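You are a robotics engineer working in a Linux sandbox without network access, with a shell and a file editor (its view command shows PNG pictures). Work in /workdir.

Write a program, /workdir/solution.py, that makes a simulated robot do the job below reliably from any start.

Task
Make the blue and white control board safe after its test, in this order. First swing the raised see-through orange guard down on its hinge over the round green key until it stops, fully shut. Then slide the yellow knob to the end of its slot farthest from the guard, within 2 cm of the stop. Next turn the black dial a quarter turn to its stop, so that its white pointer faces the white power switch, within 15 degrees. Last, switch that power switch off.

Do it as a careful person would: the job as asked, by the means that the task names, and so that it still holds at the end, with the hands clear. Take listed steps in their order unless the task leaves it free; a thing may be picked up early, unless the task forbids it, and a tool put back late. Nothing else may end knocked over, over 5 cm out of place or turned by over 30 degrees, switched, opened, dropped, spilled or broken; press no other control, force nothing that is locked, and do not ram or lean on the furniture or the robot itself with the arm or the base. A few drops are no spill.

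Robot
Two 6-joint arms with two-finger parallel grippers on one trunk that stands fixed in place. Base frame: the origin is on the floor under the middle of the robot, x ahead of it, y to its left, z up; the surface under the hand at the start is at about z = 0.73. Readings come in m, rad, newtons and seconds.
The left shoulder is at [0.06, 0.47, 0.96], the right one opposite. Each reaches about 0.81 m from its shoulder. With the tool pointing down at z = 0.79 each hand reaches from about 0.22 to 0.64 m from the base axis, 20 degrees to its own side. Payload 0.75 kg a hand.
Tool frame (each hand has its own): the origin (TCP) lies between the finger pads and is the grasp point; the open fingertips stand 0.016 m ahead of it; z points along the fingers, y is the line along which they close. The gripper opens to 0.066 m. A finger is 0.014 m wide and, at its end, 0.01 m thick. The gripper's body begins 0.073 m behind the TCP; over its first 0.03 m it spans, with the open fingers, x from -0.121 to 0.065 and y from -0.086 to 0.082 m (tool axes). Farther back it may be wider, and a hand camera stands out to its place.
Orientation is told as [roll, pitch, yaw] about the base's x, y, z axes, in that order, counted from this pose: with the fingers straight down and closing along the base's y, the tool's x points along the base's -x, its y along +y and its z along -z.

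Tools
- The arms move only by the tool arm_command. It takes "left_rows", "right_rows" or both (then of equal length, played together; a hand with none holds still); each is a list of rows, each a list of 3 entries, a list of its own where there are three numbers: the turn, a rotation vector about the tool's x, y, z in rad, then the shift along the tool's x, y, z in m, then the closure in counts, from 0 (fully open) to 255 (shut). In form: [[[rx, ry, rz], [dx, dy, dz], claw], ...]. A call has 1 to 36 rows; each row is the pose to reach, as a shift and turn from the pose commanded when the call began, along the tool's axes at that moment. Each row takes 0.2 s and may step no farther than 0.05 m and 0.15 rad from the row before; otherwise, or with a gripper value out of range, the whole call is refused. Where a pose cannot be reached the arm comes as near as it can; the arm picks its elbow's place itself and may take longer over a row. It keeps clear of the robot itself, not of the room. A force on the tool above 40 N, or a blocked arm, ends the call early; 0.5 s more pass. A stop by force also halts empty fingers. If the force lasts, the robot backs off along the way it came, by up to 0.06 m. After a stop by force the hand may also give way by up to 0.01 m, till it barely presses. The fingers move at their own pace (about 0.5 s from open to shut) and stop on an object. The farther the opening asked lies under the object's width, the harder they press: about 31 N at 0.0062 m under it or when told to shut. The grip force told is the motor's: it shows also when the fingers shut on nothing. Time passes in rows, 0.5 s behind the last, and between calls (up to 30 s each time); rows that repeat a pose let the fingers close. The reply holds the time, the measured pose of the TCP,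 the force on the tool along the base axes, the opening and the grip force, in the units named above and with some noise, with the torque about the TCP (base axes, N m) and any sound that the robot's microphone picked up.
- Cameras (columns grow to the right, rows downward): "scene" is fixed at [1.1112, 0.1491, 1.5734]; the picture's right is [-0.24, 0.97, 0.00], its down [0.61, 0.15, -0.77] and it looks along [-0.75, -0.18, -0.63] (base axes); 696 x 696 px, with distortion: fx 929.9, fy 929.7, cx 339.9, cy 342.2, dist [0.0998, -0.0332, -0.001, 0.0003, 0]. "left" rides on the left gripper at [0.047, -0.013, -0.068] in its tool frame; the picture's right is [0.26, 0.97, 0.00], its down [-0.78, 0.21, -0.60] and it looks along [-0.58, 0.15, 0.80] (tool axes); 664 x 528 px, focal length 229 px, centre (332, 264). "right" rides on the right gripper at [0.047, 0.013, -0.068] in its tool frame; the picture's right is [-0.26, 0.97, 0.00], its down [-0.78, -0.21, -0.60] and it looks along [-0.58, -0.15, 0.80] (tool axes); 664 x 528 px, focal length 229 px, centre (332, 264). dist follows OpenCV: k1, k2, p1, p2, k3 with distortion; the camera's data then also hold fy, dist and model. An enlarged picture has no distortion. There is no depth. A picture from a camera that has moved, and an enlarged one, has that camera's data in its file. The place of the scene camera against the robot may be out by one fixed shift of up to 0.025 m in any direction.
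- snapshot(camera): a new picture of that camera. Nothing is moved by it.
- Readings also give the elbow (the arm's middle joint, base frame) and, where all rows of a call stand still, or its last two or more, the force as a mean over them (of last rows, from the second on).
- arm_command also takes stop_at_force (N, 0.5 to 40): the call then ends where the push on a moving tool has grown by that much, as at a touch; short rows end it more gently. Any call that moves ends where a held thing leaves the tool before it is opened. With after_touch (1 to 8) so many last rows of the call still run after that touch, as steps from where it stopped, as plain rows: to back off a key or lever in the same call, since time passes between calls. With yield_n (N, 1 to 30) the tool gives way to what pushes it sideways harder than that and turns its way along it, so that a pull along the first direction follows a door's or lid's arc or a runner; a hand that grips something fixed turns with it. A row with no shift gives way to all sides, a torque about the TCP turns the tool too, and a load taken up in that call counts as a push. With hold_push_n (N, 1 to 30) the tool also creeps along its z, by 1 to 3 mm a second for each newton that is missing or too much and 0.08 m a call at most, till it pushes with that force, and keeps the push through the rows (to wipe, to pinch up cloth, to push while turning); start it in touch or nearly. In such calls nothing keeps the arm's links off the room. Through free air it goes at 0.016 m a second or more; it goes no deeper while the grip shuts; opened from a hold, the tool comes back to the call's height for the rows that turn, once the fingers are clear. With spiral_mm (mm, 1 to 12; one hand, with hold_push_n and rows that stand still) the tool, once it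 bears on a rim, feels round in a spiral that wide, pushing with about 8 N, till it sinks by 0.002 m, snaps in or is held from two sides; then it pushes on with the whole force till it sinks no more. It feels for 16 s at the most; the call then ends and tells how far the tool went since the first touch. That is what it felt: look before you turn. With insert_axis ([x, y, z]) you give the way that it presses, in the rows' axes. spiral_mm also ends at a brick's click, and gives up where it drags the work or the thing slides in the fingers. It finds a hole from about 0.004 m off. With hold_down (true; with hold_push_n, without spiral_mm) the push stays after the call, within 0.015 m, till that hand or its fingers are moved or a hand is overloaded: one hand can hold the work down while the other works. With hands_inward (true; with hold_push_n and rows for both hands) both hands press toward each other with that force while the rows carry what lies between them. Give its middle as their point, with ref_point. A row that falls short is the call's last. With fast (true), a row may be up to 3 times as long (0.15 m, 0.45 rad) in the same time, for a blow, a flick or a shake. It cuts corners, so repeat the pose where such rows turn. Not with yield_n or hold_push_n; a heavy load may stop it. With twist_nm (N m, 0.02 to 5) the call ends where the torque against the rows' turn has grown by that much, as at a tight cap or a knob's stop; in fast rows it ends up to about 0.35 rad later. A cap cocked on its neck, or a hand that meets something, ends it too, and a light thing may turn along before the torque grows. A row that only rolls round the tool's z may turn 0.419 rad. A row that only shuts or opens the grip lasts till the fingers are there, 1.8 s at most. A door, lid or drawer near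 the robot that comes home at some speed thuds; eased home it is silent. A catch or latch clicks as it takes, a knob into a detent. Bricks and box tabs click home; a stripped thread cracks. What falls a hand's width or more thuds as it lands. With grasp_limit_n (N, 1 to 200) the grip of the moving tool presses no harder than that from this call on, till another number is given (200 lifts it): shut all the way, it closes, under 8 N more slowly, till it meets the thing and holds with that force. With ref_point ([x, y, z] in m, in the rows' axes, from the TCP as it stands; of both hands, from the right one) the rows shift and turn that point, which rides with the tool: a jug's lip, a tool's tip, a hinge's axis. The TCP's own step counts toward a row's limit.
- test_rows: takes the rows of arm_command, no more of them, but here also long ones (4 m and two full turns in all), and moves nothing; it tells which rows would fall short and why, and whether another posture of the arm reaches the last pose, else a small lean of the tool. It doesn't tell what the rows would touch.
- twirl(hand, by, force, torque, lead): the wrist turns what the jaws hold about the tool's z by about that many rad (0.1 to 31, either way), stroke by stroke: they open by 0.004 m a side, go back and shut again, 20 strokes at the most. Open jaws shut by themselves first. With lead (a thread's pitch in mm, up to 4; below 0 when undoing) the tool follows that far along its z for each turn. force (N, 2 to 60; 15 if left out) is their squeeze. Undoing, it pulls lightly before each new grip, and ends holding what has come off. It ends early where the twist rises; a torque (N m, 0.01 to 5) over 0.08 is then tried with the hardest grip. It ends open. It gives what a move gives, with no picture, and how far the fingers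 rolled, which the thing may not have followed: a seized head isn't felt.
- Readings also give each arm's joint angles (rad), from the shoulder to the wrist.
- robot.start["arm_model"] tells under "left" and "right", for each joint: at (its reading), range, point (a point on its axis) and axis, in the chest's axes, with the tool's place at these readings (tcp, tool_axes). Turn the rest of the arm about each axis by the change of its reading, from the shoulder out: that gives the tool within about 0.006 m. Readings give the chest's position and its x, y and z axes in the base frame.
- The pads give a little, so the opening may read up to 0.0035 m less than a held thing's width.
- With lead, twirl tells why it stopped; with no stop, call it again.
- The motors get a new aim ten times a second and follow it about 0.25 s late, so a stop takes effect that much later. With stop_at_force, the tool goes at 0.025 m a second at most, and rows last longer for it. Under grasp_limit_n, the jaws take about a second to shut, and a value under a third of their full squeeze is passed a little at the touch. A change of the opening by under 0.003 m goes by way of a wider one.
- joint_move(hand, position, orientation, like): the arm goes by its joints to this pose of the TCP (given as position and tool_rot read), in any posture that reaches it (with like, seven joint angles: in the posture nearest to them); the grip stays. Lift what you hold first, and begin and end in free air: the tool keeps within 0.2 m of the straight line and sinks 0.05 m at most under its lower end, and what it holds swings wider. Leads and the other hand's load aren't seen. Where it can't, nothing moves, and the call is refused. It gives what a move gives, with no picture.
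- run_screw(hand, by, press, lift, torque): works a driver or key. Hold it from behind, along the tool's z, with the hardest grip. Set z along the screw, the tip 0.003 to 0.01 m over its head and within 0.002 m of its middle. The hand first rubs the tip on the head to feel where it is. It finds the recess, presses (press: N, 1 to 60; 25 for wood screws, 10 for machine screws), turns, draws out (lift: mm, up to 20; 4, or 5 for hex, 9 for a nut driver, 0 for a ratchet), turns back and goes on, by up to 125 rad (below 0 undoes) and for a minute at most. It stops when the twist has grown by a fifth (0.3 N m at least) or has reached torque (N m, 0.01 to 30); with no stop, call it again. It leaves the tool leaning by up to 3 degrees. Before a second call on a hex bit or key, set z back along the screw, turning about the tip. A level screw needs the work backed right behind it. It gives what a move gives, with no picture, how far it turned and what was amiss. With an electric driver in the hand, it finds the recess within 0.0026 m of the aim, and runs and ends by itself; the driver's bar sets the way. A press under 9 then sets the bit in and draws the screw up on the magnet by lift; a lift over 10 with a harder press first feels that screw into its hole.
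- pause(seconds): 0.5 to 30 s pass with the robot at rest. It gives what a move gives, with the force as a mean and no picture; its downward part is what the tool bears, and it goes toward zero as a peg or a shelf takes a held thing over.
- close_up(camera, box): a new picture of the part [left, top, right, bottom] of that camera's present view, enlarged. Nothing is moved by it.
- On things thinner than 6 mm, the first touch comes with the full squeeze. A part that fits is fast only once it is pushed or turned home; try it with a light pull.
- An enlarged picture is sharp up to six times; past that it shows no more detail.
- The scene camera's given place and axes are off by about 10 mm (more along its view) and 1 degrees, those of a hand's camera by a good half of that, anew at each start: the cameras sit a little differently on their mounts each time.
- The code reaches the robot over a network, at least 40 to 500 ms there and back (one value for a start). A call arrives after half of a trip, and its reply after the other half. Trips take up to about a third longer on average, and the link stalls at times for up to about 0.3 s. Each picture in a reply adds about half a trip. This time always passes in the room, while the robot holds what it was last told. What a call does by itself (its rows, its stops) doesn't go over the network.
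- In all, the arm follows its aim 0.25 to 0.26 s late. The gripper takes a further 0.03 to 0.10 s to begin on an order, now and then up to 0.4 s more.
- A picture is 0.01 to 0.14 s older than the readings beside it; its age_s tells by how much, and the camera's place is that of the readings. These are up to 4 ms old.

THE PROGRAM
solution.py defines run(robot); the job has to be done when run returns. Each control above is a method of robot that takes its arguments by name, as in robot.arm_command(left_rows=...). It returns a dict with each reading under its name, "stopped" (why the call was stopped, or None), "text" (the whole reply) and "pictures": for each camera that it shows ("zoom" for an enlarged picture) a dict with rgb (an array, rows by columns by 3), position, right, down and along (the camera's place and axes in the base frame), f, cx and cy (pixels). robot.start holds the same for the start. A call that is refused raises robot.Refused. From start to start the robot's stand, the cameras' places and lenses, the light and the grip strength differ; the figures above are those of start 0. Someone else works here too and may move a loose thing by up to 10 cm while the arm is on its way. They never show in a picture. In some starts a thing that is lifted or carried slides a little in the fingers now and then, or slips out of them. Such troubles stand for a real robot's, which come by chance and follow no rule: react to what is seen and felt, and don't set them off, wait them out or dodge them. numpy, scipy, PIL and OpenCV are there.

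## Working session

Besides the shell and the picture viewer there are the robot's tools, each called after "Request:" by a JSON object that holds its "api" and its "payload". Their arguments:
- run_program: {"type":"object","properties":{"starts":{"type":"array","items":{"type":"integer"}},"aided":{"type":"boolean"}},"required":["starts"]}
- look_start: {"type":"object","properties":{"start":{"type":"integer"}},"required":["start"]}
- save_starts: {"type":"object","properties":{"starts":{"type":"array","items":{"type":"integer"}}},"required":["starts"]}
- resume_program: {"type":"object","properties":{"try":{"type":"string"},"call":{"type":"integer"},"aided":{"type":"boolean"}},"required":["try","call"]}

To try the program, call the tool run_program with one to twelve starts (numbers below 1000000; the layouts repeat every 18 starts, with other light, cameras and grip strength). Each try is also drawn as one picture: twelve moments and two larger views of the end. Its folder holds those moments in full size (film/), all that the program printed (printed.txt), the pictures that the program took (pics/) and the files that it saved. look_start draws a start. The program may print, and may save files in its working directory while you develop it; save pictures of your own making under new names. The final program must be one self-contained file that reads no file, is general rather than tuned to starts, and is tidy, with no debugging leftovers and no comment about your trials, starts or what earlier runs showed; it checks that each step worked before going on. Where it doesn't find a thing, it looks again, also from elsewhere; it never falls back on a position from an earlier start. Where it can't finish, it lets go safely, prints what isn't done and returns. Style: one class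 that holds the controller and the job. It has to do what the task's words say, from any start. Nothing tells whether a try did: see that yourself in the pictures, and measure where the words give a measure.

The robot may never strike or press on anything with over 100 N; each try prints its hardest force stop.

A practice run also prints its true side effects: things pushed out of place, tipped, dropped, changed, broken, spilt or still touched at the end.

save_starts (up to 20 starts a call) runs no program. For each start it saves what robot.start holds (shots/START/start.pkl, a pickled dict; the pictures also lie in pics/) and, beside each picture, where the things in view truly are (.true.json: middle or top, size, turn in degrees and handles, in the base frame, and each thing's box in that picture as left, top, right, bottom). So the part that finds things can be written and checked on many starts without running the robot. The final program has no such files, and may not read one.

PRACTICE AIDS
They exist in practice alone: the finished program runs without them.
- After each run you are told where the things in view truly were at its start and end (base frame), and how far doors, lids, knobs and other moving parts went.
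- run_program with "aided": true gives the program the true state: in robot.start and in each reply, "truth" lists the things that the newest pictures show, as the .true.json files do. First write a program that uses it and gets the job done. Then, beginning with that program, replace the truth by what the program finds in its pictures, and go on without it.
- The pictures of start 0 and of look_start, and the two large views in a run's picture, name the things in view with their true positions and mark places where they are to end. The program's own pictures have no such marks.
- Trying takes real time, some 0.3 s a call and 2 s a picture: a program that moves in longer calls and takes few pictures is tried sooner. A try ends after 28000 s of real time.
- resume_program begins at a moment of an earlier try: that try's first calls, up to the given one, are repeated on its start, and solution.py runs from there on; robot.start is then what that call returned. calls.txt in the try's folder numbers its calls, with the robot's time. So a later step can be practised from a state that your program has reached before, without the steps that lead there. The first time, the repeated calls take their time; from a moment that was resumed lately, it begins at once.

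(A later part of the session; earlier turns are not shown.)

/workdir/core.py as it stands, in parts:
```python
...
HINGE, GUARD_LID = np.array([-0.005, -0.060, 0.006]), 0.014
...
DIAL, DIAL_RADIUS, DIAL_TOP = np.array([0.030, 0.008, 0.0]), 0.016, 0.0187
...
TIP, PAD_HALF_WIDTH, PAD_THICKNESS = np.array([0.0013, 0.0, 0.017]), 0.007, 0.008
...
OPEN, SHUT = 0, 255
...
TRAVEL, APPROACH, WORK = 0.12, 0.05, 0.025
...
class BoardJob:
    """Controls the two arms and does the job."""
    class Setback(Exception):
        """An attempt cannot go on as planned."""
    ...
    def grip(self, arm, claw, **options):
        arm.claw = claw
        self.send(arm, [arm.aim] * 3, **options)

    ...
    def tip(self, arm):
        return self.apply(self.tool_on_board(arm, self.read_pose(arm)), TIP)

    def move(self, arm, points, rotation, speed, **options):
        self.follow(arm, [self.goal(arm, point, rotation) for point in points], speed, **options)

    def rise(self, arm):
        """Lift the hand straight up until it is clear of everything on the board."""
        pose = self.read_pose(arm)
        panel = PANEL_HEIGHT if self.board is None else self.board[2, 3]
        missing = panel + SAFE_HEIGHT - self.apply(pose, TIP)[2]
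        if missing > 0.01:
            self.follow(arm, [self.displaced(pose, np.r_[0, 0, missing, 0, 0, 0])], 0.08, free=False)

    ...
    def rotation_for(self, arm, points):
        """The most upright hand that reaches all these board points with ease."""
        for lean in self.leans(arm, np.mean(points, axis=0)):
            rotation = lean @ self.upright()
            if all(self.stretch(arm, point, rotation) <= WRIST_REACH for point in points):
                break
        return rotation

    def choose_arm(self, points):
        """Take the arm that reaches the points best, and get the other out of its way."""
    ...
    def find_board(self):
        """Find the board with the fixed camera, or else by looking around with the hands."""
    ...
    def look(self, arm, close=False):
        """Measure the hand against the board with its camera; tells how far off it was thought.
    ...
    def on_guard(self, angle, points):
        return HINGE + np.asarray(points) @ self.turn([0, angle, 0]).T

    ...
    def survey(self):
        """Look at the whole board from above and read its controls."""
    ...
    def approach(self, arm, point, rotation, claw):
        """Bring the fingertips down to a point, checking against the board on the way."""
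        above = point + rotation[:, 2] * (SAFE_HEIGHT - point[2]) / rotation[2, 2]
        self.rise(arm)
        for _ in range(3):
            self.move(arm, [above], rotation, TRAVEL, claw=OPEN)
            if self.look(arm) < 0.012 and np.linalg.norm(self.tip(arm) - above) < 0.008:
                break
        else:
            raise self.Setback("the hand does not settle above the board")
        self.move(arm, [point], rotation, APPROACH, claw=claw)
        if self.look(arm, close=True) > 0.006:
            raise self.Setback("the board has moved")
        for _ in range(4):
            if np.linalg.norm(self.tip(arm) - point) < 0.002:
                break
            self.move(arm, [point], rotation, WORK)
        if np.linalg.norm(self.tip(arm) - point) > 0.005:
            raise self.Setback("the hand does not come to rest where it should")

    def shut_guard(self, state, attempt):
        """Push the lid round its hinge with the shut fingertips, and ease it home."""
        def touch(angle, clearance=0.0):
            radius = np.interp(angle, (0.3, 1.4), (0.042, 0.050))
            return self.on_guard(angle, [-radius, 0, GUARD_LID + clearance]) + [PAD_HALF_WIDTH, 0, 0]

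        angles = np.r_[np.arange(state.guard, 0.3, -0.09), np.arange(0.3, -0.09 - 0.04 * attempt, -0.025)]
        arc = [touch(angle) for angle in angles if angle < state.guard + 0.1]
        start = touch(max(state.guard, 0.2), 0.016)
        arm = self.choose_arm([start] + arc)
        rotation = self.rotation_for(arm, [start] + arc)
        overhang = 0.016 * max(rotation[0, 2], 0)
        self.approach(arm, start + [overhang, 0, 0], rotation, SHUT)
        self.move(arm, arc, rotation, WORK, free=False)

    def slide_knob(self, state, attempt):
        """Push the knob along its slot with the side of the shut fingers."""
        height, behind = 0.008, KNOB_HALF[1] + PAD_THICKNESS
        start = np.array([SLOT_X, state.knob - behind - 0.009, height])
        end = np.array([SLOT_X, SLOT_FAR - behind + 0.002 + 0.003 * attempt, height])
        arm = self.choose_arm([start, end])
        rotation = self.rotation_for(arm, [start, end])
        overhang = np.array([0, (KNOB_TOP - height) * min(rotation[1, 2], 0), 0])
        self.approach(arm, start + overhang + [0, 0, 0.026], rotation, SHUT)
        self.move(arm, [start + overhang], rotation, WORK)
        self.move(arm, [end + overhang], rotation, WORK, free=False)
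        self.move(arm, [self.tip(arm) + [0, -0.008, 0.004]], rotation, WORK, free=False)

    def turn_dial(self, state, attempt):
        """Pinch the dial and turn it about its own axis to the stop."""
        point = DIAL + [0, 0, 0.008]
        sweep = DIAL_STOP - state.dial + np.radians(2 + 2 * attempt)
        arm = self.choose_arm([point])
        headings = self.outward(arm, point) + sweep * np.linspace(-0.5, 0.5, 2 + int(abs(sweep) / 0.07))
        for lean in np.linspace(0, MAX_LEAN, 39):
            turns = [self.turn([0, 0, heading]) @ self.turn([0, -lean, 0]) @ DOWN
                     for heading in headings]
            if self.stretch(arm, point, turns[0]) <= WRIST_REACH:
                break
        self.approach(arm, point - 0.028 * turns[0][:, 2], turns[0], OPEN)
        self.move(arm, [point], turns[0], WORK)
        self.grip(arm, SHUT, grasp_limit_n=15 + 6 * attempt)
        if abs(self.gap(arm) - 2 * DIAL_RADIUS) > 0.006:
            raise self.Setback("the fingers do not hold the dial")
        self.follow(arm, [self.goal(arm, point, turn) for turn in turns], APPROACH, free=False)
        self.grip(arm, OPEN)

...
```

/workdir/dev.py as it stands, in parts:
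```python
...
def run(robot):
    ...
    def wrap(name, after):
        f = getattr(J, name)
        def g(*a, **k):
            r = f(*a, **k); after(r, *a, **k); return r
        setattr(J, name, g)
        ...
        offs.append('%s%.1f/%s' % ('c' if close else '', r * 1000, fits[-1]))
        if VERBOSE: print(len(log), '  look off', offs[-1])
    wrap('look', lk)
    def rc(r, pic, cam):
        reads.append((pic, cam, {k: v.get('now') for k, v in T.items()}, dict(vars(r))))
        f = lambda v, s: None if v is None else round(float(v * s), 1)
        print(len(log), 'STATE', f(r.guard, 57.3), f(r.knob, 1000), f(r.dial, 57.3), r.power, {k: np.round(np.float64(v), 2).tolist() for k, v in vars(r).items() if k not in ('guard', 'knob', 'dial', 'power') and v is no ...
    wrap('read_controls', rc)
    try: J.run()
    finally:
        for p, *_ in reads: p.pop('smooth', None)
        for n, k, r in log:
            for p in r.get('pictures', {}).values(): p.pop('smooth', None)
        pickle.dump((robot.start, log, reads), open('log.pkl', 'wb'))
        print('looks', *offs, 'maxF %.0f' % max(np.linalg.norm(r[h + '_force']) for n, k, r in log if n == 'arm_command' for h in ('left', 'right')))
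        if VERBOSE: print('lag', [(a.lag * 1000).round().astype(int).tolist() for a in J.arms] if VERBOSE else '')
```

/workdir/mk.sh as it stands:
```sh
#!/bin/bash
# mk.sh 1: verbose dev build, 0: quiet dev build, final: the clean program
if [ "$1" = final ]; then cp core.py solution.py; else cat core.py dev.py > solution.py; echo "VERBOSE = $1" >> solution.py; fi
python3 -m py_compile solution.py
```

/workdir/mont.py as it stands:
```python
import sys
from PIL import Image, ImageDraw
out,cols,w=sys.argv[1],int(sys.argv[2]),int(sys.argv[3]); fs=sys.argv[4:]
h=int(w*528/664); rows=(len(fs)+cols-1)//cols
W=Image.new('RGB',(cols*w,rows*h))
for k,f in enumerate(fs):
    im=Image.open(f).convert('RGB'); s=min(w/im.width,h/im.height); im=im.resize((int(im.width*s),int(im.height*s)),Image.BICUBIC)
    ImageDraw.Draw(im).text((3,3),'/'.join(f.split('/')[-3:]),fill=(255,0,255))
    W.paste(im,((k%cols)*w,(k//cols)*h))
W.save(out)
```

View /workdir/runs/010_start0/film.png

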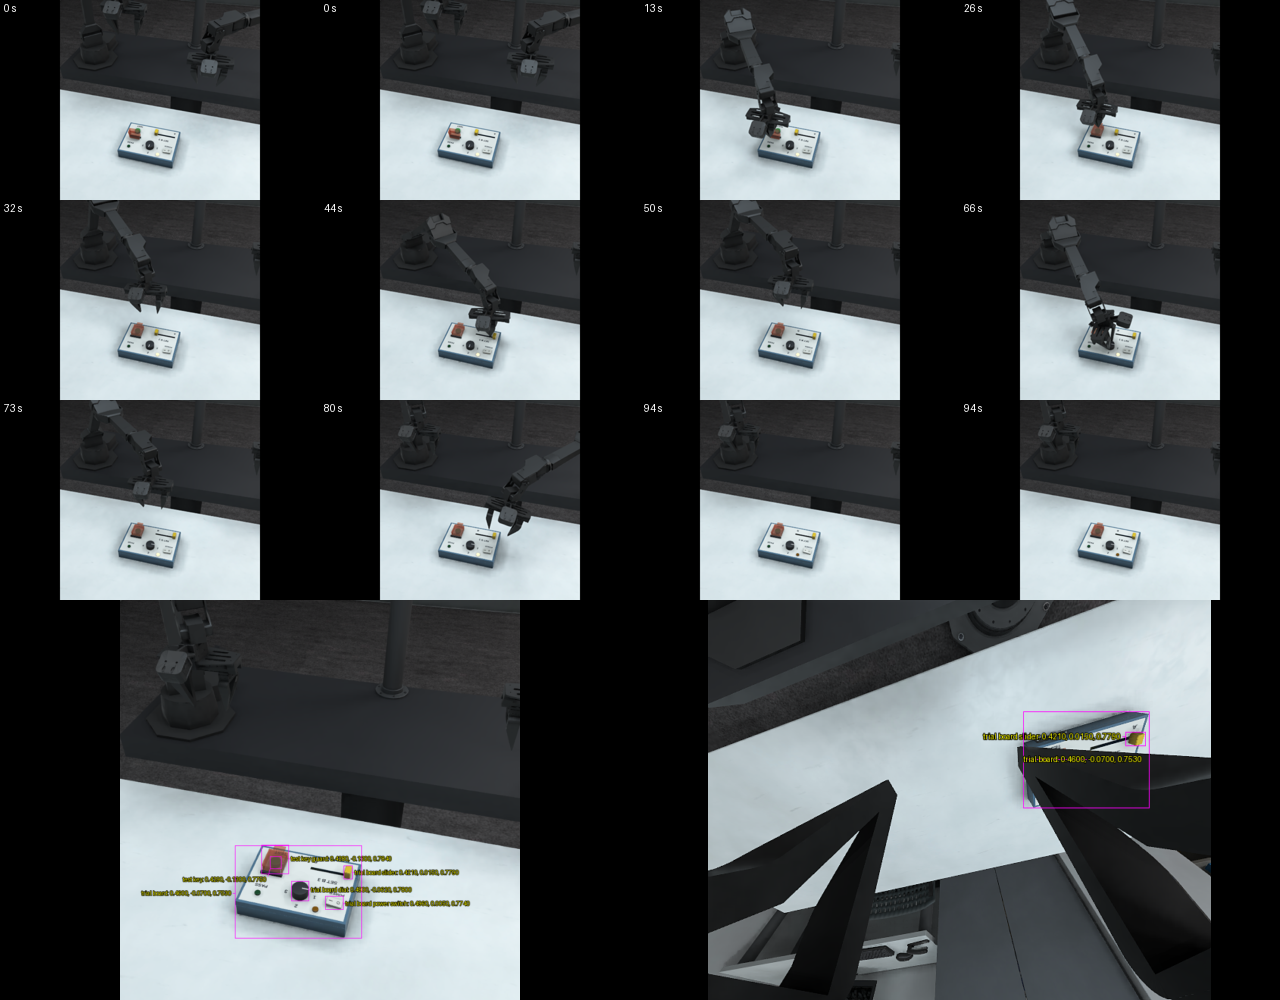

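```bash
cd /workdir && ls runs/010_start0/pics | head -50; cat runs/010_start0/calls.txt | head -40 | cut -c1-200
```

```text
000_left.json
000_left.png
000_right.json
000_right.png
000_scene.json
000_scene.png
001_scene.json
001_scene.png
005_right.json
005_right.png
007_right.json
007_right.png
008_zoom.json
008_zoom.png
010_right.json
010_right.png
013_right.json
013_right.png
023_right.json
023_right.png
024_zoom.json
024_zoom.png
027_right.json
027_right.png
029_right.json
029_right.png
040_right.json
040_right.png
041_zoom.json
041_zoom.png
044_right.json
044_right.png
046_right.json
046_right.png
057_right.json
057_right.png
058_zoom.json
058_zoom.png
062_left.json
062_left.png
064_left.json
064_left.png
069_left.json
069_left.png
070_zoom.json
070_zoom.png
1 0.1 s snapshot
2 3.2 s arm_command
3 6.3 s arm_command
4 6.4 s snapshot
5 8.3 s arm_command
6 8.4 s snapshot
7 8.8 s close_up
8 10.8 s arm_command
9 10.9 s snapshot
10 13.1 s arm_command
11 13.2 s snapshot
12 14.4 s arm_command
13 15.4 s arm_command
14 16.4 s arm_command
15 17.4 s arm_command
16 25.5 s arm_command
17 26.3 s arm_command
18 28.3 s arm_command
19 30.0 s arm_command
20 30.1 s snapshot
21 30.4 s close_up
22 32.1 s arm_command
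23 32.2 s snapshot
24 34.7 s arm_command
25 34.8 s snapshot
26 36.0 s arm_command
27 37.0 s arm_command
28 38.0 s arm_command
29 40.1 s arm_command
30 44.5 s arm_command
31 45.7 s arm_command
32 47.7 s arm_command
33 49.4 s arm_command
34 49.5 s snapshot
35 49.8 s close_up
36 51.5 s arm_command
37 51.6 s snapshot
38 54.1 s arm_command
39 54.2 s snapshot
40 55.4 s arm_command
```

```bash
cd /workdir && P=runs/010_start0/pics; python3 mont.py m.png 2 664 $P/010_right.png $P/013_right.png $P/027_right.png $P/029_right.png $P/046_right.png $P/064_left.png
```

```text
(no output)
```

View /workdir/m.png

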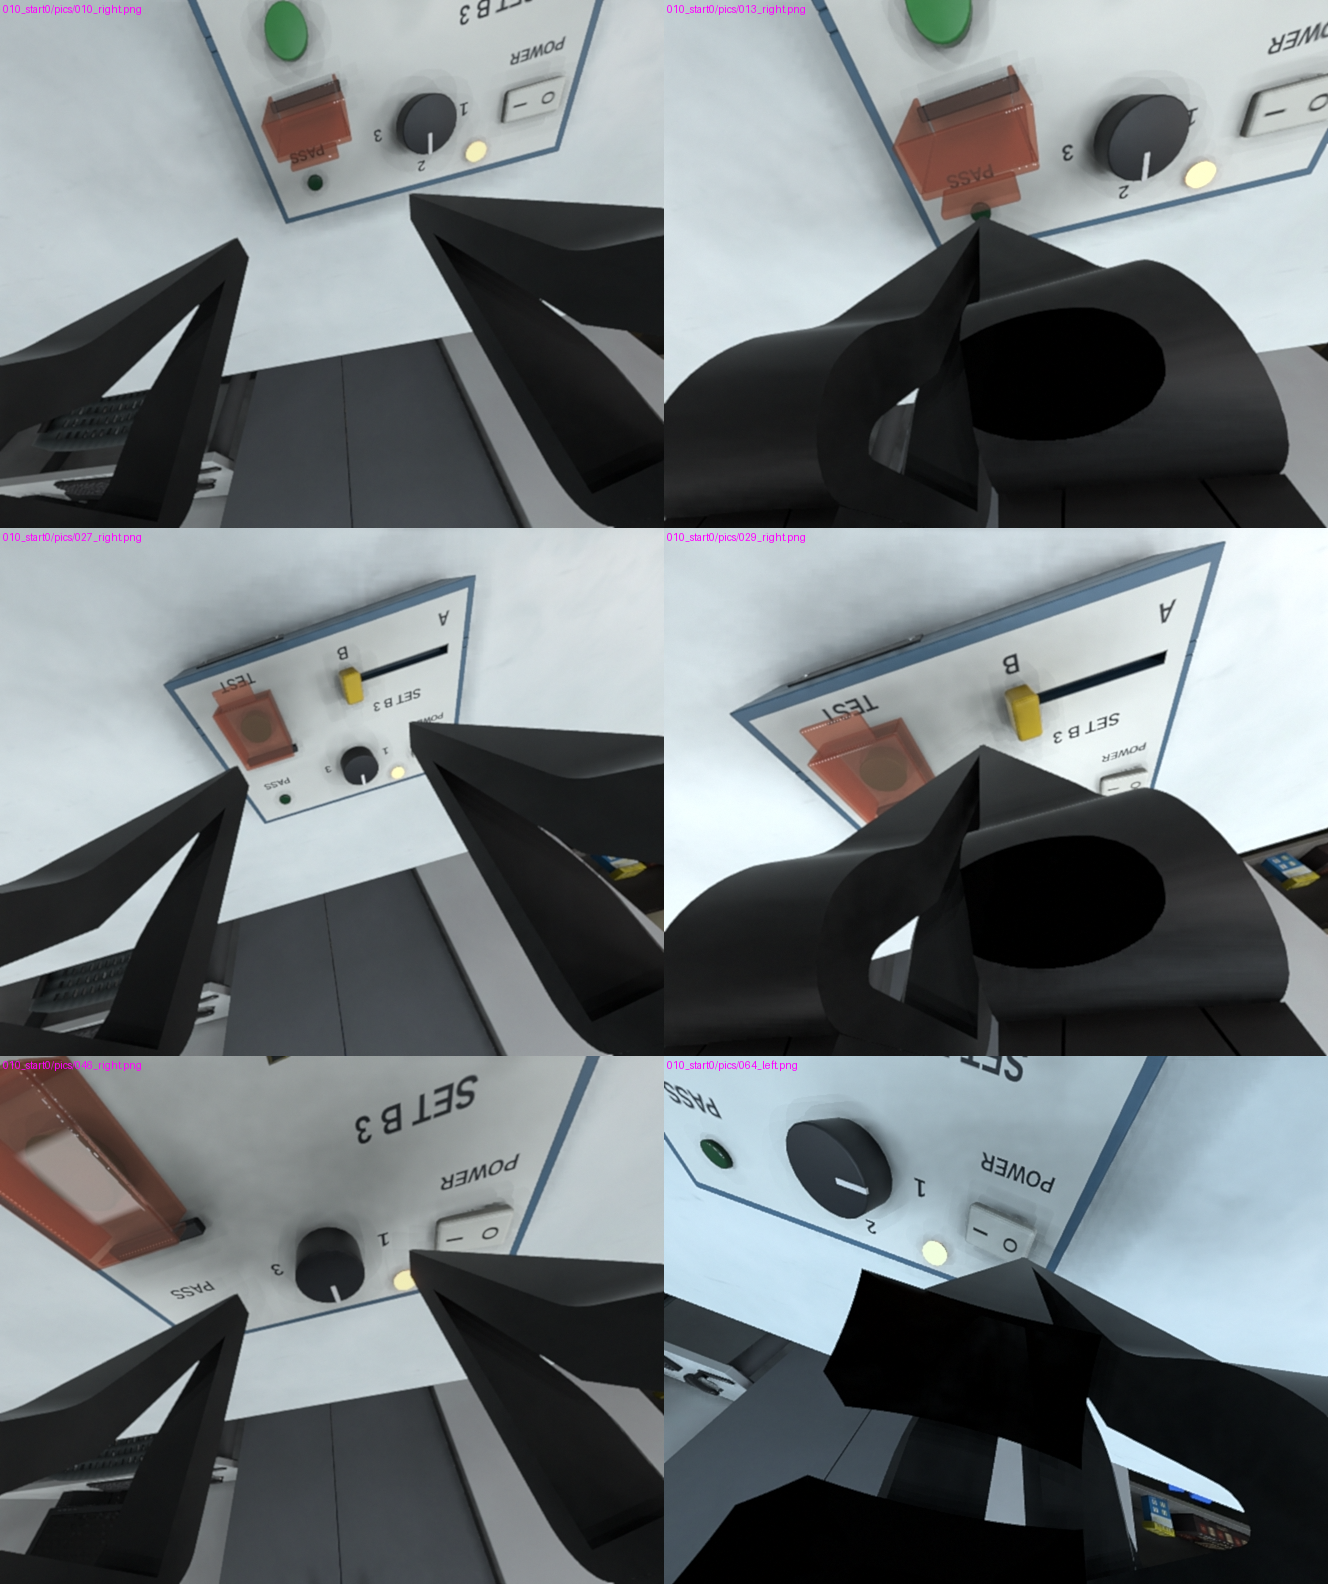

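```bash
cd /workdir && cat core.py > solution.py && cat >> solution.py <<'EOF'

def run(robot):
    np.set_printoptions(linewidth=200, suppress=True, precision=1)
    J = BoardJob(robot)
    J.find_board()
    st = J.survey()
    def ang():
        r = robot.snapshot(camera='scene')
        t = r['truth']; t = t if isinstance(t, list) else t['things']
        return [x.get('now') for x in t if 'guard' in x['name']], [np.array(x.get('middle', x.get('top', [0,0,0])))*1000 for x in t if x['name']=='trial board']
    def touch(angle, clearance=0.0):
        radius = np.interp(angle, (0.3, 1.4), (0.042, 0.050))
        return J.on_guard(angle, [-radius, 0, GUARD_LID + clearance]) + [PAD_HALF_WIDTH, 0, 0]
    angles = np.r_[np.arange(st.guard, 0.3, -0.09), np.arange(0.3, -0.09, -0.025)]
    arc = [touch(a) for a in angles]
    start = touch(st.guard, 0.016)
    arm = J.choose_arm([start] + arc)
    rot = J.rotation_for(arm, [start] + arc)
    J.approach(arm, start + [0.016 * max(rot[0, 2], 0), 0, 0], rot, SHUT)
    for k in range(0, len(arc), 2):
        J.move(arm, arc[k:k+2], rot, WORK, free=False)
        heard = [l for l in J.readings['text'].split('\n') if 'heard' in l]
        print('%.0f' % np.degrees(angles[min(k+1, len(arc)-1)]), J.tip(arm)*1000, ang()[0], heard)
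    J.rise(arm)
EOF
```

```text
(no output)
```

Request:
{"api": "run_program", "payload": {"starts": [0], "aided": true}}

```text
start 0: the program ran to its end; ended at 43 s after 47 calls; force stops 0; side effects: none; picture: runs/011_start0/film.png
truly, at the start (base frame, m): test key guard middle [0.469, -0.131, 0.8], turned to 105.0 degrees (shut 0.0, open 105.0); trial board slider middle [0.42, -0.056, 0.779], slid to 0.07 (shut 0.0, open 0.07); trial board dial middle [0.489, -0.063, 0.78], turned to 90.0 degrees (shut 0.0, open 180.0); trial board power switch middle [0.495, 0.004, 0.774], turned to 9.0 degrees (shut -9.0, open 9.0); trial board middle [0.459, -0.071, 0.753], turned -90.0 degrees; test key middle [0.428, -0.131, 0.775], slid to -0.0 (shut 0.0, open 0.003)
truly, at the end (base frame, m): test key guard middle [0.427, -0.131, 0.784], turned to -0.0 degrees (shut 0.0, open 105.0); trial board slider middle [0.42, -0.056, 0.779], slid to 0.07 (shut 0.0, open 0.07); trial board dial middle [0.489, -0.063, 0.78], turned to 90.0 degrees (shut 0.0, open 180.0); trial board power switch middle [0.495, 0.004, 0.774], turned to 9.0 degrees (shut -9.0, open 9.0); test key middle [0.428, -0.131, 0.775], slid to -0.0 (shut 0.0, open 0.003); trial board middle [0.459, -0.071, 0.753], turned -90.0 degrees
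truly, parts that move: test key guard turns from 0 (shut) to 105 (open) degrees: 105 at the start, -0 to 105 on the way, -0 at the end; trial board slider slides from 0 (shut) to 70 (open) mm: 70 at the start, 70 to 70 on the way, 70 at the end; trial board dial turns from 0 (shut) to 180 (open) degrees: 90 at the start, 90 to 90 on the way, 90 at the end; trial board power switch turns from -9 (shut) to 9 (open) degrees: 9 at the start, 9 to 9 on the way, 9 at the end; test key slides from 0 (shut) to 3 (open) mm: -0 at the start, -0 to -0 on the way, -0 at the end
98 [ 24.9 -59.1  54.1] [99.0] []
88 [ 16.1 -60.3  58. ] [90.4] []
77 [  7.1 -59.5  59.6] [80.6] []
67 [ -1.5 -59.7  59.4] [71.1] []
57 [ -8.8 -59.4  55.3] [61.5] []
46 [-17.  -59.3  50.6] [50.0] []
36 [-23.5 -58.8  47.4] [40.9] []
26 [-28.3 -58.5  40.6] [30.6] []
17 [-31.9 -58.6  36.9] [23.6] []
14 [-33.1 -57.8  34.3] [20.2] []
11 [-35.2 -58.1  30.5] [14.2] []
9 [-35.7 -58.5  28.7] [11.7] []
6 [-36.8 -58.5  27.7] [10.3] []
3 [-37.7 -58.8  25.6] [6.9] []
-0 [-38.5 -58.3  23.8] [4.7] []
-3 [-38.7 -58.   22.1] [1.6] []
-4 [-39.4 -58.5  20.8] [0.1] ['heard: thud']
```

```bash
cd /workdir && python3 - <<'EOF'
s = open('core.py').read()
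def rep(a, b):
    global s
    assert s.count(a) == 1, a
    s = s.replace(a, b)
rep('''        self.move(arm, [point], rotation, APPROACH, claw=claw)
        if self.look(arm, close=True) > 0.006:
            raise self.Setback("the board has moved")
        for _ in range(4):
''', '''        self.move(arm, [point], rotation, APPROACH)
        if self.look(arm, close=True) > 0.008:
            raise self.Setback("the board has moved")
        if claw != OPEN:
            self.grip(arm, claw)
        for _ in range(4):
''')
rep('''        angles = np.r_[np.arange(state.guard, 0.3, -0.09), np.arange(0.3, -0.09 - 0.04 * attempt, -0.025)]
''', '''        angles = np.r_[np.arange(state.guard, 0.3, -0.09), np.arange(0.3, 0.06, -0.03),
                       np.arange(0.06, -0.14 - 0.04 * attempt, -0.008)]
''')
rep("height, behind = 0.008,", "height, behind = 0.009,")
rep("point = DIAL + [0, 0, 0.008]", "point = DIAL + [0, 0, 0.009]")
open('core.py', 'w').write(s)
EOF
./mk.sh 0
```

```text
(no output)
```

Request:
{"api": "run_program", "payload": {"starts": [2,3,4,5,6,7], "aided": true}}

```text
start 2: the program ran to its end; ended at 109 s after 58 calls; force stops 0; side effects: none; picture: runs/012_start2/film.png
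truly, at the start (base frame, m): test key guard middle [0.419, -0.081, 0.8], turned to 105.0 degrees (shut 0.0, open 105.0); trial board slider middle [0.37, -0.006, 0.779], slid to 0.07 (shut 0.0, open 0.07); trial board dial middle [0.439, -0.013, 0.78], turned to 90.0 degrees (shut 0.0, open 180.0); trial board power switch middle [0.445, 0.054, 0.774], turned to 9.0 degrees (shut -9.0, open 9.0); test key middle [0.378, -0.081, 0.775], slid to -0.0 (shut 0.0, open 0.003); trial board middle [0.409, -0.021, 0.753], turned -90.0 degrees
truly, at the end (base frame, m): test key guard middle [0.375, -0.083, 0.784], turned to -0.0 degrees (shut 0.0, open 105.0); trial board slider middle [0.37, 0.062, 0.779], slid to 0.0 (shut 0.0, open 0.07); trial board dial middle [0.438, -0.016, 0.78], turned to 0.0 degrees (shut 0.0, open 180.0); trial board power switch middle [0.445, 0.051, 0.774], turned to -9.0 degrees (shut -9.0, open 9.0); test key middle [0.376, -0.083, 0.775], slid to -0.0 (shut 0.0, open 0.003); trial board middle [0.408, -0.024, 0.753], turned -91.0 degrees
truly, parts that move: test key guard turns from 0 (shut) to 105 (open) degrees: 105 at the start, -0 to 105 on the way, -0 at the end; trial board slider slides from 0 (shut) to 70 (open) mm: 70 at the start, -0 to 70 on the way, 0 at the end; trial board dial turns from 0 (shut) to 180 (open) degrees: 90 at the start, -0 to 90 on the way, 0 at the end; trial board power switch turns from -9 (shut) to 9 (open) degrees: 9 at the start, -9 to 9 on the way, -9 at the end; test key slides from 0 (shut) to 3 (open) mm: -0 at the start, -0 to -0 on the way, -0 at the end
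7 STATE 103.0 15.0 0.1 True {'lamp': [1.82, 1.65, 0.98]} true [105.0, 0.07, 90.0, 9.0]
   TEXT 14 ['heard: thud']
18 STATE -1.0 15.0 0.2 True {'lamp': [1.83, 1.59, 0.95]} true [-0.0, 0.07, 90.0, 9.0]
30 STATE 0.0 86.0 0.2 True {'lamp': [1.83, 1.61, 0.95]} true [-0.0, 0.0, 90.0, 9.0]
   TEXT 37 ['heard: click']
42 STATE 0.0 86.0 88.3 True {'lamp': [1.83, 1.6, 0.95]} true [-0.0, 0.0, -0.0, 9.0]
   TEXT 53 ['heard: click']
57 STATE 0.0 85.0 87.9 False {'lamp': [0.62, 0.42, 0.19]} true [-0.0, 0.0, 0.0, -9.0]
Done: guard shut, knob at its far stop, dial at its stop, power off.
looks 43.4/222 1.6/234 2.1/141 c1.2/100 3.5/224 0.8/209 c1.0/177 1.1/228 1.2/183 c0.5/125 4.5/230 11.7/144 0.7/171 c1.9/106 2.8/237 maxF 32

start 3: the program ran to its end; ended at 104 s after 60 calls; force stops 0; side effects: none; picture: runs/012_start3/film.png
truly, at the start (base frame, m): test key guard middle [0.469, -0.131, 0.8], turned to 105.0 degrees (shut 0.0, open 105.0); trial board slider middle [0.42, -0.056, 0.779], slid to 0.07 (shut 0.0, open 0.07); trial board dial middle [0.489, -0.063, 0.78], turned to 90.0 degrees (shut 0.0, open 180.0); trial board power switch middle [0.495, 0.004, 0.774], turned to 9.0 degrees (shut -9.0, open 9.0); trial board middle [0.459, -0.071, 0.753], turned -90.0 degrees; test key middle [0.428, -0.131, 0.775], slid to -0.0 (shut 0.0, open 0.003)
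truly, at the end (base frame, m): test key guard middle [0.429, -0.131, 0.784], turned to -0.0 degrees (shut 0.0, open 105.0); trial board slider middle [0.421, 0.014, 0.779], slid to 0.0 (shut 0.0, open 0.07); trial board dial middle [0.49, -0.063, 0.78], turned to 0.0 degrees (shut 0.0, open 180.0); trial board power switch middle [0.496, 0.004, 0.774], turned to -9.0 degrees (shut -9.0, open 9.0); test key middle [0.43, -0.131, 0.775], slid to -0.0 (shut 0.0, open 0.003); trial board middle [0.46, -0.071, 0.753], turned -90.0 degrees
truly, parts that move: test key guard turns from 0 (shut) to 105 (open) degrees: 105 at the start, -0 to 105 on the way, -0 at the end; trial board slider slides from 0 (shut) to 70 (open) mm: 70 at the start, -0 to 70 on the way, 0 at the end; trial board dial turns from 0 (shut) to 180 (open) degrees: 90 at the start, -0 to 90 on the way, 0 at the end; trial board power switch turns from -9 (shut) to 9 (open) degrees: 9 at the start, -9 to 9 on the way, -9 at the end; test key slides from 0 (shut) to 3 (open) mm: -0 at the start, -0 to -0 on the way, -0 at the end
7 STATE 103.0 15.0 0.0 True {'lamp': [1.76, 1.59, 0.98]} true [105.0, 0.07, 90.0, 9.0]
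   TEXT 16 ['heard: thud']
20 STATE 0.0 15.0 0.1 True {'lamp': [1.71, 1.54, 0.95]} true [-0.0, 0.07, 90.0, 9.0]
32 STATE 0.0 85.0 -0.1 True {'lamp': [1.69, 1.54, 0.94]} true [-0.0, -0.0, 90.0, 9.0]
   TEXT 41 ['heard: click']
46 STATE 0.0 86.0 88.5 True {'lamp': [1.7, 1.54, 0.94]} true [-0.0, 0.0, -0.0, 9.0]
   TEXT 55 ['heard: click']
59 STATE 0.0 85.0 86.7 False {'lamp': [0.59, 0.4, 0.14]} true [-0.0, 0.0, 0.0, -9.0]
Done: guard shut, knob at its far stop, dial at its stop, power off.
looks 25.9/228 1.0/233 1.7/136 c0.7/97 2.0/230 0.7/210 c0.7/169 1.3/231 1.1/183 c0.8/112 2.5/240 7.6/141 c0.7/116 1.9/234 maxF 31

start 4: the program ran to its end; ended at 112 s after 64 calls; force stops 0; side effects: none; picture: runs/012_start4/film.png
truly, at the start (base frame, m): test key guard middle [0.369, -0.081, 0.8], turned to 105.0 degrees (shut 0.0, open 105.0); trial board slider middle [0.32, -0.006, 0.779], slid to 0.07 (shut 0.0, open 0.07); trial board dial middle [0.389, -0.013, 0.78], turned to 90.0 degrees (shut 0.0, open 180.0); trial board power switch middle [0.395, 0.054, 0.774], turned to 9.0 degrees (shut -9.0, open 9.0); test key middle [0.328, -0.081, 0.775], slid to -0.0 (shut 0.0, open 0.003); trial board middle [0.359, -0.021, 0.753], turned -90.0 degrees
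truly, at the end (base frame, m): test key guard middle [0.327, -0.081, 0.784], turned to -0.0 degrees (shut 0.0, open 105.0); trial board slider middle [0.32, 0.063, 0.779], slid to 0.0007 (shut 0.0, open 0.07); trial board dial middle [0.389, -0.013, 0.78], turned to 0.0 degrees (shut 0.0, open 180.0); trial board power switch middle [0.395, 0.054, 0.774], turned to -9.0 degrees (shut -9.0, open 9.0); test key middle [0.328, -0.081, 0.775], slid to -0.0 (shut 0.0, open 0.003); trial board middle [0.359, -0.021, 0.753], turned -90.0 degrees
truly, parts that move: test key guard turns from 0 (shut) to 105 (open) degrees: 105 at the start, -0 to 105 on the way, -0 at the end; trial board slider slides from 0 (shut) to 70 (open) mm: 70 at the start, 0.7 to 70 on the way, 0.7 at the end; trial board dial turns from 0 (shut) to 180 (open) degrees: 90 at the start, -0 to 90 on the way, 0 at the end; trial board power switch turns from -9 (shut) to 9 (open) degrees: 9 at the start, -9 to 9 on the way, -9 at the end; test key slides from 0 (shut) to 3 (open) mm: -0 at the start, -0 to -0 on the way, -0 at the end
7 STATE 103.0 15.0 -0.3 True {'lamp': [1.49, 1.45, 1.16]} true [105.0, 0.07, 90.0, 9.0]
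21 STATE -1.0 15.0 -0.5 True {'lamp': [1.47, 1.42, 1.14]} true [-0.0, 0.07, 90.0, 9.0]
37 STATE 0.0 85.0 -0.3 True {'lamp': [1.49, 1.42, 1.15]} true [-0.0, 0.0007, 90.0, 9.0]
   TEXT 46 ['heard: click']
51 STATE 0.0 84.0 88.6 True {'lamp': [1.45, 1.41, 1.13]} true [-0.0, 0.0007, -0.0, 9.0]
   TEXT 59 ['heard: click']
63 STATE 0.0 85.0 88.3 False {'lamp': [0.65, 0.45, 0.2]} true [-0.0, 0.0007, 0.0, -9.0]
Done: guard shut, knob at its far stop, dial at its stop, power off.
looks 33.6/172 1.2/218 2.4/138 c1.0/104 2.4/203 4.1/202 c1.1/168 1.6/234 3.6/179 c0.8/124 1.9/212 4.4/157 c0.7/77 1.6/233 maxF 29

start 5: the program ran to its end; ended at 119 s after 68 calls; force stops 0; side effects: none; picture: runs/012_start5/film.png
truly, at the start (base frame, m): test key guard middle [0.419, -0.081, 0.8], turned to 105.0 degrees (shut 0.0, open 105.0); trial board slider middle [0.37, -0.006, 0.779], slid to 0.07 (shut 0.0, open 0.07); trial board dial middle [0.439, -0.013, 0.78], turned to 90.0 degrees (shut 0.0, open 180.0); trial board power switch middle [0.445, 0.054, 0.774], turned to 9.0 degrees (shut -9.0, open 9.0); test key middle [0.378, -0.081, 0.775], slid to -0.0 (shut 0.0, open 0.003); trial board middle [0.409, -0.021, 0.753], turned -90.0 degrees
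truly, at the end (base frame, m): test key guard middle [0.374, -0.081, 0.784], turned to -0.0 degrees (shut 0.0, open 105.0); trial board slider middle [0.369, 0.064, 0.779], slid to 0.0 (shut 0.0, open 0.07); trial board dial middle [0.437, -0.014, 0.78], turned to 0.0 degrees (shut 0.0, open 180.0); trial board power switch middle [0.444, 0.053, 0.774], turned to -9.0 degrees (shut -9.0, open 9.0); test key middle [0.375, -0.081, 0.775], slid to -0.0 (shut 0.0, open 0.003); trial board middle [0.407, -0.022, 0.753], turned -91.0 degrees
truly, parts that move: test key guard turns from 0 (shut) to 105 (open) degrees: 105 at the start, -0 to 105 on the way, -0 at the end; trial board slider slides from 0 (shut) to 70 (open) mm: 70 at the start, -0 to 70 on the way, 0 at the end; trial board dial turns from 0 (shut) to 180 (open) degrees: 90 at the start, -0 to 90 on the way, 0 at the end; trial board power switch turns from -9 (shut) to 9 (open) degrees: 9 at the start, -9 to 9 on the way, -9 at the end; test key slides from 0 (shut) to 3 (open) mm: -0 at the start, -0 to -0 on the way, -0 at the end
7 STATE 103.0 15.0 -0.3 True {'lamp': [1.62, 1.5, 1.11]} true [105.0, 0.07, 90.0, 9.0]
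20 STATE -1.0 15.0 0.0 True {'lamp': [1.62, 1.49, 1.06]} true [-0.0, 0.07, 90.0, 9.0]
37 STATE 0.0 85.0 -1.4 True {'lamp': [1.67, 1.53, 1.09]} true [-0.0, -0.0, 90.0, 9.0]
   TEXT 46 ['heard: click']
51 STATE 1.0 86.0 88.5 True {'lamp': [1.61, 1.48, 1.05]} true [-0.0, 0.0, -0.0, 9.0]
   TEXT 63 ['heard: click']
67 STATE 0.0 86.0 87.8 False {'lamp': [0.62, 0.43, 0.18]} true [-0.0, 0.0, 0.0, -9.0]
Done: guard shut, knob at its far stop, dial at its stop, power off.
looks 15.5/237 0.9/237 3.1/144 c0.4/107 3.0/235 5.5/211 c2.0/180 1.7/238 4.2/198 c0.6/122 1.7/238 8.0/159 1.1/171 c1.2/100 3.7/240 maxF 30

start 6: the program ran to its end; ended at 95 s after 55 calls; force stops 0; side effects: none; picture: runs/012_start6/film.png
truly, at the start (base frame, m): test key guard middle [0.469, -0.131, 0.8], turned to 105.0 degrees (shut 0.0, open 105.0); trial board slider middle [0.42, -0.056, 0.779], slid to 0.07 (shut 0.0, open 0.07); trial board dial middle [0.489, -0.063, 0.78], turned to 90.0 degrees (shut 0.0, open 180.0); trial board power switch middle [0.495, 0.004, 0.774], turned to 9.0 degrees (shut -9.0, open 9.0); test key middle [0.428, -0.131, 0.775], slid to -0.0 (shut 0.0, open 0.003); trial board middle [0.459, -0.071, 0.753], turned -90.0 degrees
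truly, at the end (base frame, m): test key guard middle [0.429, -0.132, 0.784], turned to -0.0 degrees (shut 0.0, open 105.0); trial board slider middle [0.424, 0.012, 0.779], slid to 0.0003 (shut 0.0, open 0.07); trial board dial middle [0.492, -0.065, 0.78], turned to 0.0 degrees (shut 0.0, open 180.0); trial board power switch middle [0.498, 0.002, 0.774], turned to -9.0 degrees (shut -9.0, open 9.0); test key middle [0.43, -0.132, 0.775], slid to -0.0 (shut 0.0, open 0.003); trial board middle [0.461, -0.073, 0.753], turned -91.0 degrees
truly, parts that move: test key guard turns from 0 (shut) to 105 (open) degrees: 105 at the start, -0 to 105 on the way, -0 at the end; trial board slider slides from 0 (shut) to 70 (open) mm: 70 at the start, 0.3 to 70 on the way, 0.3 at the end; trial board dial turns from 0 (shut) to 180 (open) degrees: 90 at the start, -0 to 90 on the way, 0 at the end; trial board power switch turns from -9 (shut) to 9 (open) degrees: 9 at the start, -9 to 9 on the way, -9 at the end; test key slides from 0 (shut) to 3 (open) mm: -0 at the start, -0 to -0 on the way, -0 at the end
5 STATE 103.0 15.0 -0.1 True {'lamp': [1.46, 1.34, 1.1]} true [105.0, 0.07, 90.0, 9.0]
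16 STATE 0.0 15.0 0.0 True {'lamp': [1.55, 1.44, 1.07]} true [-0.0, 0.07, 90.0, 9.0]
28 STATE 0.0 85.0 0.1 True {'lamp': [1.55, 1.44, 1.07]} true [-0.0, 0.0003, 90.0, 9.0]
   TEXT 35 ['heard: click']
40 STATE 0.0 85.0 88.1 True {'lamp': [1.46, 1.35, 1.05]} true [-0.0, 0.0003, -0.0, 9.0]
   TEXT 50 ['heard: click']
54 STATE -1.0 85.0 87.0 False {'lamp': [0.59, 0.4, 0.15]} true [-0.0, 0.0003, 0.0, -9.0]
Done: guard shut, knob at its far stop, dial at its stop, power off.
looks 6.1/234 0.9/145 c0.7/109 1.8/236 0.6/213 c1.0/180 1.6/234 1.8/206 c0.9/136 4.2/241 5.2/164 c1.7/125 1.5/244 maxF 29

start 7: the program ran to its end; ended at 106 s after 59 calls; force stops 0; side effects: none; picture: runs/012_start7/film.png
truly, at the start (base frame, m): test key guard middle [0.369, -0.081, 0.8], turned to 105.0 degrees (shut 0.0, open 105.0); trial board slider middle [0.32, -0.006, 0.779], slid to 0.07 (shut 0.0, open 0.07); trial board dial middle [0.389, -0.013, 0.78], turned to 90.0 degrees (shut 0.0, open 180.0); trial board power switch middle [0.395, 0.054, 0.774], turned to 9.0 degrees (shut -9.0, open 9.0); test key middle [0.328, -0.081, 0.775], slid to -0.0 (shut 0.0, open 0.003); trial board middle [0.359, -0.021, 0.753], turned -90.0 degrees
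truly, at the end (base frame, m): test key guard middle [0.326, -0.08, 0.784], turned to -0.0 degrees (shut 0.0, open 105.0); trial board slider middle [0.318, 0.065, 0.779], slid to 0.0 (shut 0.0, open 0.07); trial board dial middle [0.388, -0.012, 0.78], turned to 0.0 degrees (shut 0.0, open 180.0); trial board power switch middle [0.393, 0.056, 0.774], turned to -9.0 degrees (shut -9.0, open 9.0); test key middle [0.327, -0.08, 0.775], slid to -0.0 (shut 0.0, open 0.003); trial board middle [0.358, -0.02, 0.753], turned -90.0 degrees
truly, parts that move: test key guard turns from 0 (shut) to 105 (open) degrees: 105 at the start, -0 to 105 on the way, -0 at the end; trial board slider slides from 0 (shut) to 70 (open) mm: 70 at the start, 0 to 70 on the way, 0 at the end; trial board dial turns from 0 (shut) to 180 (open) degrees: 90 at the start, -0 to 90.1 on the way, 0 at the end; trial board power switch turns from -9 (shut) to 9 (open) degrees: 9 at the start, -9 to 9 on the way, -9 at the end; test key slides from 0 (shut) to 3 (open) mm: -0 at the start, -0 to -0 on the way, -0 at the end
7 STATE 103.0 15.0 -0.3 True {'lamp': [1.46, 1.47, 1.18]} true [105.0, 0.07, 90.0, 9.0]
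   TEXT 14 ['heard: thud']
18 STATE -1.0 15.0 -0.6 True {'lamp': [1.38, 1.39, 1.15]} true [-0.0, 0.07, 90.0, 9.0]
35 STATE 0.0 86.0 -0.5 True {'lamp': [1.56, 1.48, 1.17]} true [-0.0, -0.0, 90.0, 9.0]
   TEXT 42 ['heard: click']
47 STATE 0.0 85.0 88.2 True {'lamp': [1.56, 1.48, 1.17]} true [-0.0, 0.0, -0.0, 9.0]
   TEXT 54 ['heard: click']
58 STATE 1.0 85.0 88.0 False {'lamp': [0.65, 0.44, 0.2]} true [-0.0, 0.0, 0.0, -9.0]
Done: guard shut, knob at its far stop, dial at its stop, power off.
looks 35.5/224 1.5/230 0.7/146 c1.0/109 0.9/236 18.6/199 2.0/209 c1.4/176 2.0/238 3.3/173 c1.3/124 2.2/238 4.1/162 c1.2/103 5.0/238 maxF 30
```

```bash
cd /workdir && python3 - <<'EOF'
s = open('core.py').read()
def rep(a, b):
    global s
    assert s.count(a) == 1, a
    s = s.replace(a, b)
rep('''np.arange(0.3, 0.06, -0.03),
                       np.arange(0.06, -0.14''', '''np.arange(0.3, 0.16, -0.03),
                       np.arange(0.16, -0.14''')
open('core.py', 'w').write(s)
d = open('dev.py').read()
if 'SHOVE' not in d:
    d = d.replace("    try: J.run()\n", '''    count = [0]
    def shove(r):
        count[0] += 1
        key = int(round((T['trial board']['middle'][0] - 0.359) / 0.05)) if count[0] == 1 and SHOVE else None
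        if key is not None: shove.plan = SHOVE.get(key)
        if not SHOVE or not shove.plan or shove.plan[0] != count[0]: return
        _, start, way = shove.plan
        start, way = np.r_[start, -0.008], np.r_[way, 0]
        keep = J.arm
        pts = [start, start + way]
        arm = J.choose_arm(pts); rot = J.rotation_for(arm, pts)
        J.rise(arm)
        J.move(arm, [start + [0, 0, 0.12]], rot, TRAVEL, claw=SHUT)
        J.move(arm, [start], rot, APPROACH)
        J.move(arm, [start + way], rot, APPROACH, free=False)
        J.move(arm, [start + way - 0.015 * way / np.linalg.norm(way)], rot, APPROACH, free=False)
        J.rise(arm)
        print('SHOVED')
    wrap('survey', shove)
    try: J.run()
''')
    open('dev.py', 'w').write(d)
m = open('mk.sh').read()
m = m.replace('echo "VERBOSE = $1" >> solution.py;', 'echo "VERBOSE = $1" >> solution.py; echo "SHOVE = ${2:-None}" >> solution.py;')
open('mk.sh', 'w').write(m)
EOF
# layout key: 0 -> x=0.359, 1 -> 0.409, 2 -> 0.459
./mk.sh 0 "{2: (1, (-0.097, 0.01), (0.115, 0.0)), 0: (1, (0.097, 0.03), (-0.115, 0.0)), 1: (2, (0.02, -0.128), (0.0, 0.115))}"; tail -3 solution.py
```

```text
        if VERBOSE: print('lag', [(a.lag * 1000).round().astype(int).tolist() for a in J.arms] if VERBOSE else '')
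VERBOSE = 0
SHOVE = {2: (1, (-0.097, 0.01), (0.115, 0.0)), 0: (1, (0.097, 0.03), (-0.115, 0.0)), 1: (2, (0.02, -0.128), (0.0, 0.115))}
```

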